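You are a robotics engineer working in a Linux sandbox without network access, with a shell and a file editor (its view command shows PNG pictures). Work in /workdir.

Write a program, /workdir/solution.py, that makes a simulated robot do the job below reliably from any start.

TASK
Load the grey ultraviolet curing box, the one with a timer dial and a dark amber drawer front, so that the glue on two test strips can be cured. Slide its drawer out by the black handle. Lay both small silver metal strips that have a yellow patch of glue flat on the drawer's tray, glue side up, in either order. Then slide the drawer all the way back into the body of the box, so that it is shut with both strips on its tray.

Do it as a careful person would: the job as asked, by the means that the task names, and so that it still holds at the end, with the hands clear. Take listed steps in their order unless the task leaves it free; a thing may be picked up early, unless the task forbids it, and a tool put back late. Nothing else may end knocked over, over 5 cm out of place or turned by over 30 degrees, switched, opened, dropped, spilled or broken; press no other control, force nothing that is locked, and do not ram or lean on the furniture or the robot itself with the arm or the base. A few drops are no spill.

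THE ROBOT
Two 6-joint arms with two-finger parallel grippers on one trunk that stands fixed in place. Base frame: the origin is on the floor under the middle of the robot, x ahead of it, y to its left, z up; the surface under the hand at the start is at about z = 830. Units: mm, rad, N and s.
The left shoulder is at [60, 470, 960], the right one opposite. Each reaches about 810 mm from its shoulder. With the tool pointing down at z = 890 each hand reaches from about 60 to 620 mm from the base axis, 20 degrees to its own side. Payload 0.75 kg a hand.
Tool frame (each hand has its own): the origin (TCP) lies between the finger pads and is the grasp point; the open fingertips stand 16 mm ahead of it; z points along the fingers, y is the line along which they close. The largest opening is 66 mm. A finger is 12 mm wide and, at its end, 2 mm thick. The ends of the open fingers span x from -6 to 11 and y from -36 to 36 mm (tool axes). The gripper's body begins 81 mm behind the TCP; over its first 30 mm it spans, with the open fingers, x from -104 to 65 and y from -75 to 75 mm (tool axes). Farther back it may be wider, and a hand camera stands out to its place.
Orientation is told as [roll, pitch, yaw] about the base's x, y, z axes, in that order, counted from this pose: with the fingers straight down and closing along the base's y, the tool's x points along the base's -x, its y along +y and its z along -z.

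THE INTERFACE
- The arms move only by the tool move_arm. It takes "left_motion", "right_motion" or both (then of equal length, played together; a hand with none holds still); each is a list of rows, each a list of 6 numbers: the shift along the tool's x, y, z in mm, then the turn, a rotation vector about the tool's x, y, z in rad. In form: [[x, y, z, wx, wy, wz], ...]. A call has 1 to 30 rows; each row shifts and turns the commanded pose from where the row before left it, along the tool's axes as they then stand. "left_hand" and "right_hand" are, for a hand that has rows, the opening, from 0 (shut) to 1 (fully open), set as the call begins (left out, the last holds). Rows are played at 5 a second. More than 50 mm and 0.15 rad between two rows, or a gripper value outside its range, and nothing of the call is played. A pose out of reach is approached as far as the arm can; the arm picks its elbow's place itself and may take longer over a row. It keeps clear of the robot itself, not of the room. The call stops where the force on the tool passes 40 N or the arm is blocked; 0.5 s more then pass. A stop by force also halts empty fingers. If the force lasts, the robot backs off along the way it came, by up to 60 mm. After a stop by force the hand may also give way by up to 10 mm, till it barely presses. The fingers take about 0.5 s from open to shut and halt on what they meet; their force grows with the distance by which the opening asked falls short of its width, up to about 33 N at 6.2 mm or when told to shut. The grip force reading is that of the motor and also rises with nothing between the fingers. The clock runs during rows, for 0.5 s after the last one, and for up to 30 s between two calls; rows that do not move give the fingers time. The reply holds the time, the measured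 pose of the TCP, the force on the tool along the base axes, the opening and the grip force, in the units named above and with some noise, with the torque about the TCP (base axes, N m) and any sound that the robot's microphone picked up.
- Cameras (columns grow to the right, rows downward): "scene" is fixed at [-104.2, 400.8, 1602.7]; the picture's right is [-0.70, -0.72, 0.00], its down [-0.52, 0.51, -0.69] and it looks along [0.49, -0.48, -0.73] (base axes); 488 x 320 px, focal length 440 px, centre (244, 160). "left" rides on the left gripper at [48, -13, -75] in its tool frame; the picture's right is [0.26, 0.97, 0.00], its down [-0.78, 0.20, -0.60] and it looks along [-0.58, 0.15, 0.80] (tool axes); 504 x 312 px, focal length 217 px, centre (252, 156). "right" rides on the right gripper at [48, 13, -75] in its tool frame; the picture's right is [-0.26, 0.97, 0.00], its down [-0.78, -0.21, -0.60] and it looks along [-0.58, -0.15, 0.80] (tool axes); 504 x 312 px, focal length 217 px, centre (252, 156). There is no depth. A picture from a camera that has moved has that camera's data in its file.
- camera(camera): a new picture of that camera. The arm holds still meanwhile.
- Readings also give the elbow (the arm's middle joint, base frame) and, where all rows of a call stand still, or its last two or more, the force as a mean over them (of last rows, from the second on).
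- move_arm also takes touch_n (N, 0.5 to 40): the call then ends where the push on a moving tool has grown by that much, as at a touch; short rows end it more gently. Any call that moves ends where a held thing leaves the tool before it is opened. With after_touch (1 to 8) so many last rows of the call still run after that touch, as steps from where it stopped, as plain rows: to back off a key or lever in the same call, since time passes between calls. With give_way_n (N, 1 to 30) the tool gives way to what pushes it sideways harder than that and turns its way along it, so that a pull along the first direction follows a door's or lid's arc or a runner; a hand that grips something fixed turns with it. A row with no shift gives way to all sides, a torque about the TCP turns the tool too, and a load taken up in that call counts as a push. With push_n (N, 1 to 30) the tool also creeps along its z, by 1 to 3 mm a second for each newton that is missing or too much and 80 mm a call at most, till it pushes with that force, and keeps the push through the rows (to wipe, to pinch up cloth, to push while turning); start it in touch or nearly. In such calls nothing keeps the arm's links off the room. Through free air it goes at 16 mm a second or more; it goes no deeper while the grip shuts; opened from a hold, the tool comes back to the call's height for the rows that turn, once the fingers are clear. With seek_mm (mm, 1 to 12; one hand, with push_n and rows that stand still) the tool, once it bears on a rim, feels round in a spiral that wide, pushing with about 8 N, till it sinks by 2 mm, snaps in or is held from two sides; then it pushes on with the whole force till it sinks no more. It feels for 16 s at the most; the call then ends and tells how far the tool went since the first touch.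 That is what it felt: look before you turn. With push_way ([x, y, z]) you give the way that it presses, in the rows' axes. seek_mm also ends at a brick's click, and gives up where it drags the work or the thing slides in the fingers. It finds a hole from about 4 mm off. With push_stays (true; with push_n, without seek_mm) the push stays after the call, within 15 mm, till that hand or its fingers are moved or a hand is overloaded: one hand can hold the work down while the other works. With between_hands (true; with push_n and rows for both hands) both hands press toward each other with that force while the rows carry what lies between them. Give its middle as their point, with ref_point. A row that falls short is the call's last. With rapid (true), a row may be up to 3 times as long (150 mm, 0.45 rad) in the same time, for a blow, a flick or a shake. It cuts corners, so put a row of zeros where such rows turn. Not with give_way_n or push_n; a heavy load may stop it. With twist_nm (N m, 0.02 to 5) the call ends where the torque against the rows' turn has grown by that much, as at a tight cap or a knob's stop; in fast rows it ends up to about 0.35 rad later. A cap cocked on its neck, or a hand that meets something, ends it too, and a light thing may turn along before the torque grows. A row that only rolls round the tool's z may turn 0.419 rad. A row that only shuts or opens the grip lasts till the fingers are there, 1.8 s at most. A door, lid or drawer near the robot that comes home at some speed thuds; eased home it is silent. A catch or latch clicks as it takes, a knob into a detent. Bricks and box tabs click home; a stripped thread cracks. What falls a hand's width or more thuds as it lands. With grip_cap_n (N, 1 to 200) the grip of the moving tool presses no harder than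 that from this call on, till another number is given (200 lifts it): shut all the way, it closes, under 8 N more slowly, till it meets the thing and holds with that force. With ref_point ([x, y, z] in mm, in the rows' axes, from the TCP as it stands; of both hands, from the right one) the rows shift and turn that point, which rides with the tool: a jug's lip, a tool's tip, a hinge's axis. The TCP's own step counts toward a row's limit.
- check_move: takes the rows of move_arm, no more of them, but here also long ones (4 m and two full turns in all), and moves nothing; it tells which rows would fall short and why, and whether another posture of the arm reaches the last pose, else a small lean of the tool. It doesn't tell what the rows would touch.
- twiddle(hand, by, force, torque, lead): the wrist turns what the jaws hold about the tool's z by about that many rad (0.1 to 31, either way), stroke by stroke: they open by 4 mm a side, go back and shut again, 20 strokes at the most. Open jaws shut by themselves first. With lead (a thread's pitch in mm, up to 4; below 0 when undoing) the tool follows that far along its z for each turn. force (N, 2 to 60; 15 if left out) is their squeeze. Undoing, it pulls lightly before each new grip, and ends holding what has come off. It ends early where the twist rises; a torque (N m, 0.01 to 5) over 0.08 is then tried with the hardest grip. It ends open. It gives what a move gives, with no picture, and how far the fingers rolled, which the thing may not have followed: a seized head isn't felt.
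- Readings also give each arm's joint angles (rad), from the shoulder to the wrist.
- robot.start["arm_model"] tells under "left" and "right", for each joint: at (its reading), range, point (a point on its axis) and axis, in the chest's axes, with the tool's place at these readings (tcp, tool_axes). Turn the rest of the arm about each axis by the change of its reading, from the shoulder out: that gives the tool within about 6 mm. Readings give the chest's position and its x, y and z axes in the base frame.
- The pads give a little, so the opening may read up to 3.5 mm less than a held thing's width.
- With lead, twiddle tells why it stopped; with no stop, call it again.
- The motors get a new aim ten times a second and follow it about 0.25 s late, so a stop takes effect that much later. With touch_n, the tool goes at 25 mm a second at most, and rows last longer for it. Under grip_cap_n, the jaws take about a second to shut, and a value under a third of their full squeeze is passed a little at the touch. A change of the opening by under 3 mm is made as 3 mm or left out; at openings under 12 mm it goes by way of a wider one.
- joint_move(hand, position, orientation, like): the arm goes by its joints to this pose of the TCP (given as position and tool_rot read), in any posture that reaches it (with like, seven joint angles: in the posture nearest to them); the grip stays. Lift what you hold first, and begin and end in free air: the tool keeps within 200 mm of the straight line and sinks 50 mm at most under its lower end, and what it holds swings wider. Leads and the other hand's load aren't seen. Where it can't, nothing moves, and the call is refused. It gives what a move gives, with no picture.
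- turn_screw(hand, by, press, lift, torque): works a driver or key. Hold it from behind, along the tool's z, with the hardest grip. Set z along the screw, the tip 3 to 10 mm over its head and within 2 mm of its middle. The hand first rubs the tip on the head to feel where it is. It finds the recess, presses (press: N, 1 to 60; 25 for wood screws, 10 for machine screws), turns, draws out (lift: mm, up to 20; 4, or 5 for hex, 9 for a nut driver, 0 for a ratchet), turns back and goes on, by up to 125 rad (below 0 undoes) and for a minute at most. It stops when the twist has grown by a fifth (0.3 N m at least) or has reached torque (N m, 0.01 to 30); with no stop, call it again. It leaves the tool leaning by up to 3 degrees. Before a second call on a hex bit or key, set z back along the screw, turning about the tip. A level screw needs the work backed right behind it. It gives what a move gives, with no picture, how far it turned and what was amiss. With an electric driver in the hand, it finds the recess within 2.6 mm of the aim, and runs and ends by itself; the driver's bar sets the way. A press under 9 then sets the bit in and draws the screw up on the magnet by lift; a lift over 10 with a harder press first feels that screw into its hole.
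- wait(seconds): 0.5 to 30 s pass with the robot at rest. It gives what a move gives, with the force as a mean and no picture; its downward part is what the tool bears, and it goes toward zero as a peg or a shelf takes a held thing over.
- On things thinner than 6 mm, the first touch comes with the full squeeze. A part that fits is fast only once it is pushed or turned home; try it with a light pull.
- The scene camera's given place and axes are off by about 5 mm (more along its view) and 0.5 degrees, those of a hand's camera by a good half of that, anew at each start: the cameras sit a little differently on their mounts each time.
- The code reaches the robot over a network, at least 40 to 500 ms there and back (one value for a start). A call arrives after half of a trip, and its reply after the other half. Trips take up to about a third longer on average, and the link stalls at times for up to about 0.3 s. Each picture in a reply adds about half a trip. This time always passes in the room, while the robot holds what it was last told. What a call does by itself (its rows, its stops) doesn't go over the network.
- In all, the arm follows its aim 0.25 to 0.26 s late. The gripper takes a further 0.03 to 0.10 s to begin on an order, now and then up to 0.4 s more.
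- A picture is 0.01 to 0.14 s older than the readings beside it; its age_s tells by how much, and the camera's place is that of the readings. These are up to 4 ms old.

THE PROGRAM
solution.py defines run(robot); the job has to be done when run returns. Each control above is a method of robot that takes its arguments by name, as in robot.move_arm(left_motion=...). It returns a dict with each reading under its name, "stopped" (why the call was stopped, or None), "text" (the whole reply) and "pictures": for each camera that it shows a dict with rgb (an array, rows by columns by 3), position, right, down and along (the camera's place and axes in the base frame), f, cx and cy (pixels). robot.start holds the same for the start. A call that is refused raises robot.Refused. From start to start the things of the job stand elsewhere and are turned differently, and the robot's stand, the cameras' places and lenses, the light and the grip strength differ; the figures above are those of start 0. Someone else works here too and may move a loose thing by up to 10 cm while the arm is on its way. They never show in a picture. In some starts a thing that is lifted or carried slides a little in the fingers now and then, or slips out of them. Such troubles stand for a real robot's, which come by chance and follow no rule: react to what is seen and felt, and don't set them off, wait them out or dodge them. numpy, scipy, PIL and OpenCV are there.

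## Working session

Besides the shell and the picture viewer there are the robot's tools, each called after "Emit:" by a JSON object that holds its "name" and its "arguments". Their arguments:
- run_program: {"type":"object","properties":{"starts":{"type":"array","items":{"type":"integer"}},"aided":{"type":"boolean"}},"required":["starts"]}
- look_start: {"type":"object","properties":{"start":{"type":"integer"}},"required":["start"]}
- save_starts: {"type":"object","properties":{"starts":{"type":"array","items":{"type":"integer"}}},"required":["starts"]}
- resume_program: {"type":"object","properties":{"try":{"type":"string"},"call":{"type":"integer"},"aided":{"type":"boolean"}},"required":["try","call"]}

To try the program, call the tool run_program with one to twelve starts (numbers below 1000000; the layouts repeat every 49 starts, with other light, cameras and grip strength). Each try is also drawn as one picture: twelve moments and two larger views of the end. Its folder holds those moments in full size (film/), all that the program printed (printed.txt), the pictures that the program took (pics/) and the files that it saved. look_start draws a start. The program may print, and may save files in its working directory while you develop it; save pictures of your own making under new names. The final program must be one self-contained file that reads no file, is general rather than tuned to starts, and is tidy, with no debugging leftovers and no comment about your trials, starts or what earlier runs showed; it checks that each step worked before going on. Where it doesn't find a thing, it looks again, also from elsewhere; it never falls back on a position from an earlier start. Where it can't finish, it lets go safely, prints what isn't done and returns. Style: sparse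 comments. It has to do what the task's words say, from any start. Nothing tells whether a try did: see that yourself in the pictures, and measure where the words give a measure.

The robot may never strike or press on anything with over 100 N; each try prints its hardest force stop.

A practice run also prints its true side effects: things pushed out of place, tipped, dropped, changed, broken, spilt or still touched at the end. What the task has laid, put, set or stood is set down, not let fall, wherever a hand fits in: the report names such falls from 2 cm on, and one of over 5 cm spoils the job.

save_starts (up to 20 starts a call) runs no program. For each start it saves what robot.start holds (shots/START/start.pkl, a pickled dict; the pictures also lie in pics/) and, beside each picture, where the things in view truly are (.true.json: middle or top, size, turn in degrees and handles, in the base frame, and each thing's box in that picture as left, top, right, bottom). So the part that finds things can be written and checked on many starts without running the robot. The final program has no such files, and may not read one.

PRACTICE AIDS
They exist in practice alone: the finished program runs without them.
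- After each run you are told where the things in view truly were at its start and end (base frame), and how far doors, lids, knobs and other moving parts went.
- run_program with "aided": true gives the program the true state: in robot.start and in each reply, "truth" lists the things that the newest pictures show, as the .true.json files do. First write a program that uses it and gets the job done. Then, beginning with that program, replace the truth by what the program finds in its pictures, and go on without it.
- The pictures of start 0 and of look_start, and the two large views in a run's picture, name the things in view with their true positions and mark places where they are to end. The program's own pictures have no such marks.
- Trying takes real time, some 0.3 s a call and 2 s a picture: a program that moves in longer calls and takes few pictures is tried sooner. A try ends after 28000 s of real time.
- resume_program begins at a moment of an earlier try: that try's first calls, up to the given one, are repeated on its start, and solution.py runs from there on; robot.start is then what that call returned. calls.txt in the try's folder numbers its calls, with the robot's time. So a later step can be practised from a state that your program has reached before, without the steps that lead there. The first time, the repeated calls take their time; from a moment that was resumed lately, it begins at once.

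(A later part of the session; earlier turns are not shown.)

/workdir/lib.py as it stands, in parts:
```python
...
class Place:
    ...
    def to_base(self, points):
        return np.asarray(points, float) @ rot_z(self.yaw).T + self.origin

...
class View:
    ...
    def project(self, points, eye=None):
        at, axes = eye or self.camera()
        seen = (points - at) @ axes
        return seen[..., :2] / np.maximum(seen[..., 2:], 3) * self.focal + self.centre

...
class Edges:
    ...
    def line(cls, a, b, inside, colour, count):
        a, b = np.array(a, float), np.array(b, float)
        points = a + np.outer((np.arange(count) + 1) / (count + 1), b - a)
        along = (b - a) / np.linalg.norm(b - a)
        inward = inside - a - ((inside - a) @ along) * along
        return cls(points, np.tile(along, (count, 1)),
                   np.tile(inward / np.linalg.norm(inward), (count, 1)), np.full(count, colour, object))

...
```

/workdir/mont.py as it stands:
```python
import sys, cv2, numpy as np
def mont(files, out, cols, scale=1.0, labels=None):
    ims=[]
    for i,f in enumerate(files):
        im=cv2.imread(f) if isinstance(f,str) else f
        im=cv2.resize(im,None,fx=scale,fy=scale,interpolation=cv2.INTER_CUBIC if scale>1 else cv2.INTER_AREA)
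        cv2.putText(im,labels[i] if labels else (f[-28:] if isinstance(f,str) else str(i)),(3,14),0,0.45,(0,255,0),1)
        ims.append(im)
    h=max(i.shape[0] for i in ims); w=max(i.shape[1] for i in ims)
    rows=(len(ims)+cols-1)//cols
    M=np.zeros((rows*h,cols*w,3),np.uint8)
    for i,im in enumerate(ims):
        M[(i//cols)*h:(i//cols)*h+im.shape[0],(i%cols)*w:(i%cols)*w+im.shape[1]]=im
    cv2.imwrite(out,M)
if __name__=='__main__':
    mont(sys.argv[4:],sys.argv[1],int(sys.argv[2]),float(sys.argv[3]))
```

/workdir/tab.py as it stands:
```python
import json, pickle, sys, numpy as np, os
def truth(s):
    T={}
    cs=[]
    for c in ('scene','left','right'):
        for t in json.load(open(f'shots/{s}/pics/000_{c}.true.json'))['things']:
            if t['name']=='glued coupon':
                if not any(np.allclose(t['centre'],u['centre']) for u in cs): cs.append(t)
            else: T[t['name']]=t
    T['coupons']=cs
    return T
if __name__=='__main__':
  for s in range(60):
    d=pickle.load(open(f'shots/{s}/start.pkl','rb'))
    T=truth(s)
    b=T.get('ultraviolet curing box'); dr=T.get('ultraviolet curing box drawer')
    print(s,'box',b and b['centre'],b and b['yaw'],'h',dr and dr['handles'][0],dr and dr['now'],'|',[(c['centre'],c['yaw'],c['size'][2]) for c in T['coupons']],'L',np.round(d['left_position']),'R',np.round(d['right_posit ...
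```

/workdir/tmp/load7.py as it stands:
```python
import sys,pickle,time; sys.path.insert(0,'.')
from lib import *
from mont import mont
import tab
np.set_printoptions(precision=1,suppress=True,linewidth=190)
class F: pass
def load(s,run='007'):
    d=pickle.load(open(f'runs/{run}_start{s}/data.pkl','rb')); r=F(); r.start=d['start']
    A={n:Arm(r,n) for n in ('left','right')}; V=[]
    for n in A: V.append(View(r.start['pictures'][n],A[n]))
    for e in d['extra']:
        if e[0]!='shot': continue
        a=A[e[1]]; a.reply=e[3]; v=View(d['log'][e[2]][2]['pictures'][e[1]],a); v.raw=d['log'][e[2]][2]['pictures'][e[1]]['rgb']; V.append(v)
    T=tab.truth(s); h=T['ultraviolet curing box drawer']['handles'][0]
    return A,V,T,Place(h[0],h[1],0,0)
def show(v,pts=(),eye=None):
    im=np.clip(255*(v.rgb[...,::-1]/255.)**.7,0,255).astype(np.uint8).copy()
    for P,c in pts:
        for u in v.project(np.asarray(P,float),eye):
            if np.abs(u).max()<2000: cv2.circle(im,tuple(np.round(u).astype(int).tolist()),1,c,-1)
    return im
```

View /workdir/tmp/m.png

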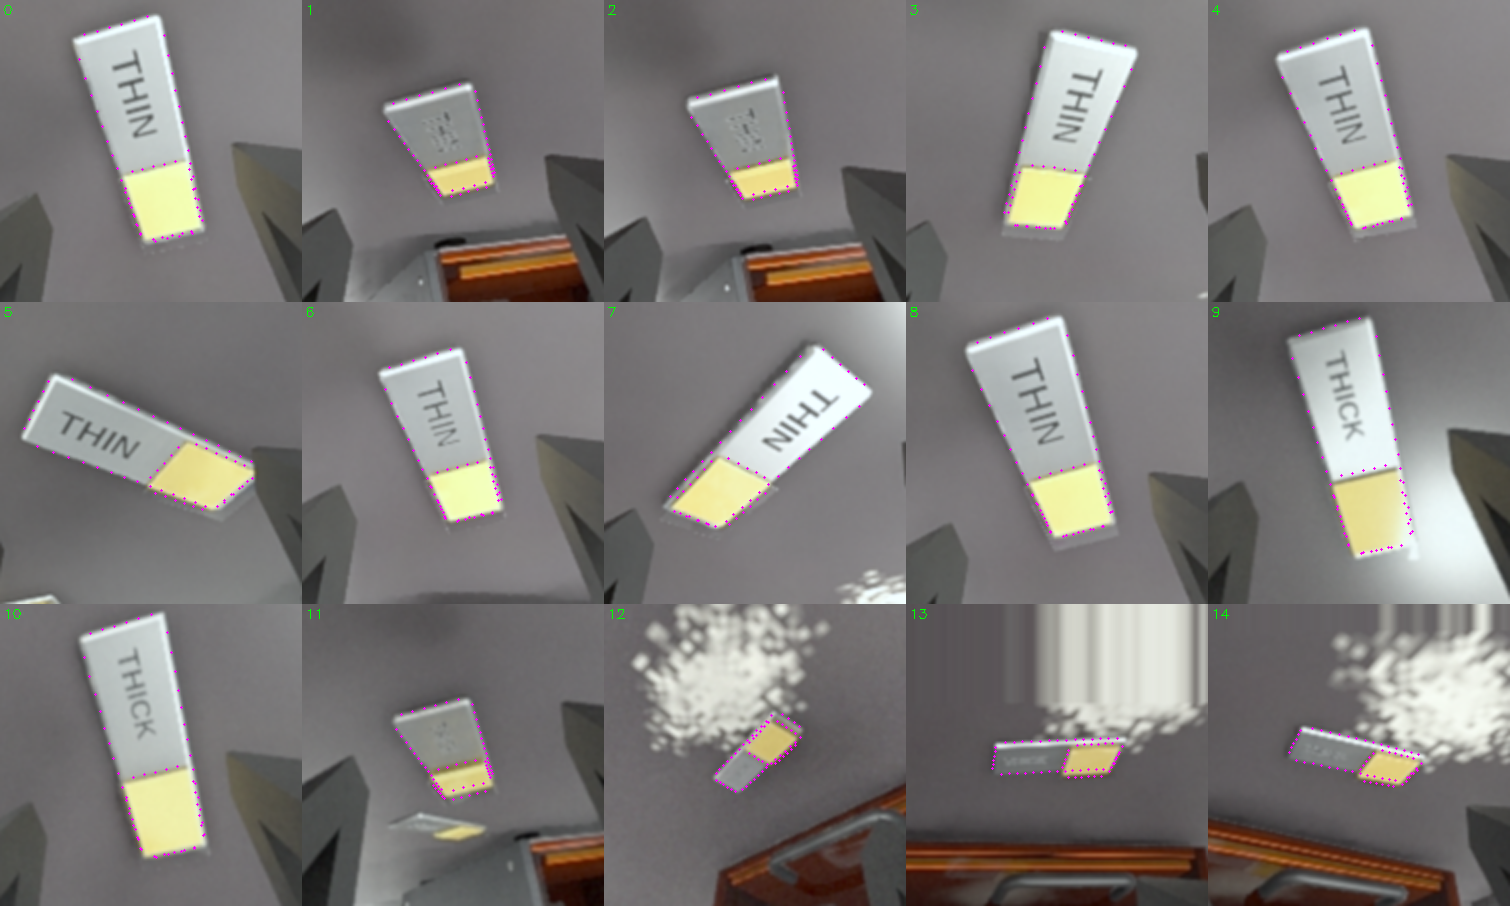

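```bash
cd /workdir && cat > tmp/b12.py <<'E'
from load7 import *
out=pickle.load(open('tmp/cal.pkl','rb'))
T=tab.truth(9); print({k:(t['centre'],t['size'],t.get('handles')) for k,t in T.items() if 'analyser' in k})
def wire(im,v,box,lo,hi,c):
    C=np.array(list(itertools.product(*zip(lo,hi))),float); U=v.project(box.to_base(C))
    for i in range(8):
        for j in range(i):
            if (C[i]!=C[j]).sum()==1: cv2.line(im,tuple((U[i]*2+.5).astype(int).tolist()),tuple((U[j]*2+.5).astype(int).tolist()),c,1)
ims=[]
for s,i in ((27,8),(27,10),(9,12),(27,12),(4,20),(9,21)):
    A,V,T,tb,box=out[s]; v=V[i]; im=cv2.resize(np.clip(v.rgb[...,::-1],0,255).astype(np.uint8),None,fx=2,fy=2,interpolation=cv2.INTER_CUBIC)
    wire(im,v,box,(-40,-600,830),(320,-400,905),(255,0,255)); wire(im,v,box,(35,-585,905),(320,-415,985),(0,200,0)); wire(im,v,box,(40,-545,985),(70,-455,1015),(255,0,0))
    ims.append(im[:,:760])
mont(ims,'tmp/m.png',2,.9)
E
python tmp/b12.py
```

```text
Traceback (most recent call last):
  File "/workdir/tmp/b12.py", line 3, in <module>
    T=tab.truth(9); print({k:(t['centre'],t['size'],t.get('handles')) for k,t in T.items() if 'analyser' in k})
                                          ~^^^^^^^^
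KeyError: 'size'
```

View /workdir/tmp/m.png

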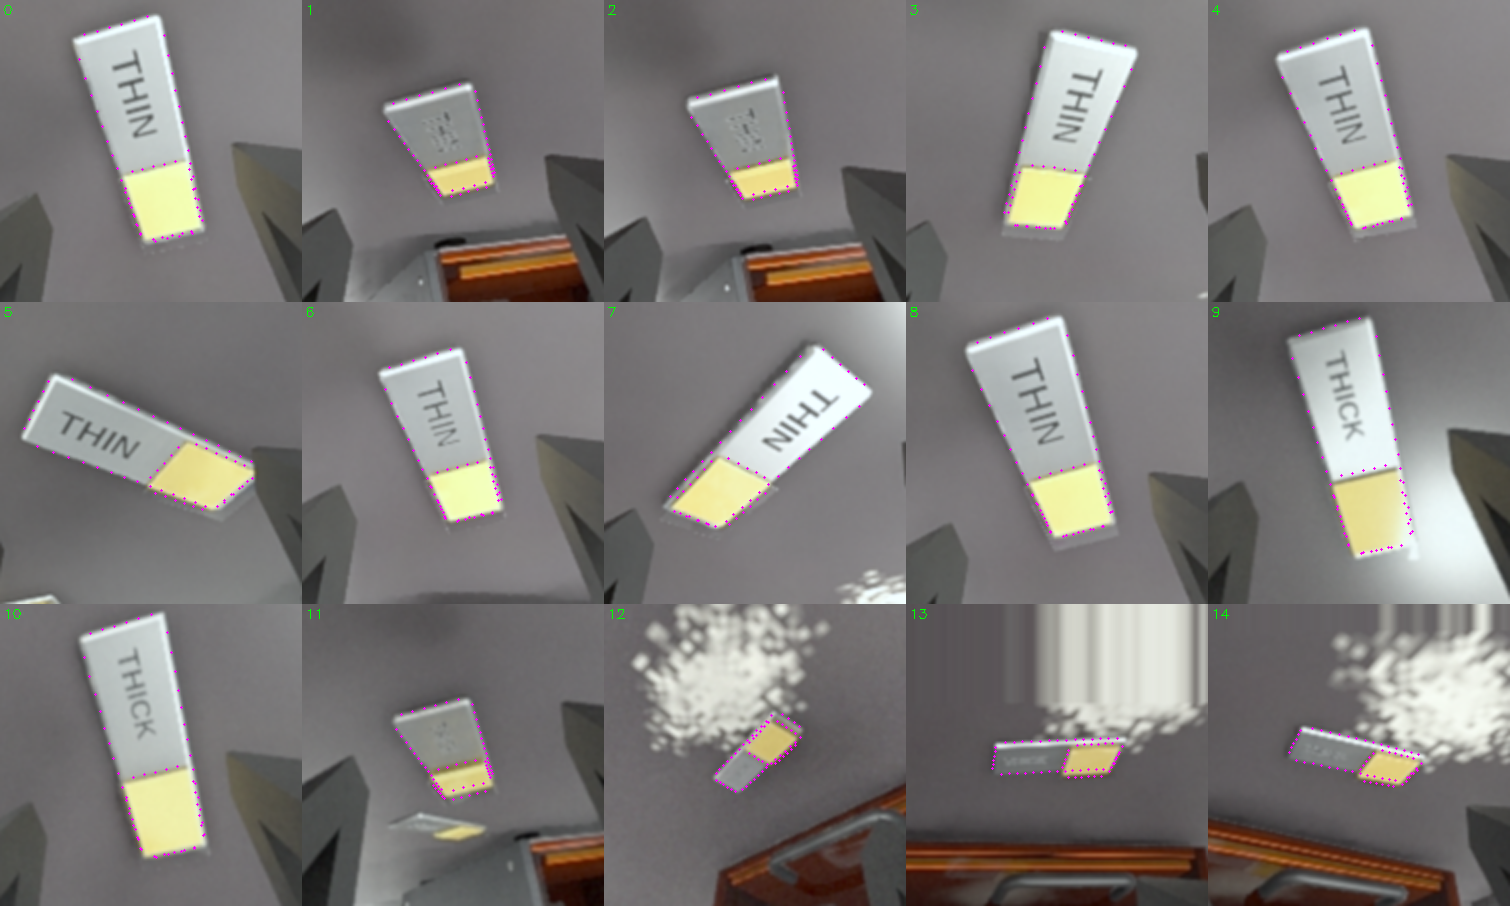

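```bash
cd /workdir && sed -i "s/t\['size'\],t.get/t.get('size'),t.get/" tmp/b12.py && python tmp/b12.py
```

```text
{'moisture analyser power button': ([515.0, -300.0, 903.0], None, [[515.0, -300.0, 907.0]]), 'moisture analyser start button': ([515.0, -400.0, 903.0], None, [[515.0, -400.0, 907.0]]), 'moisture analyser lid': ([648.0, -350.0, 964.0], None, [[590.0, -350.0, 1015.0]]), 'moisture analyser': ([650.0, -350.0, 905.0], [200.0, 360.0, 150.0], None)}
```

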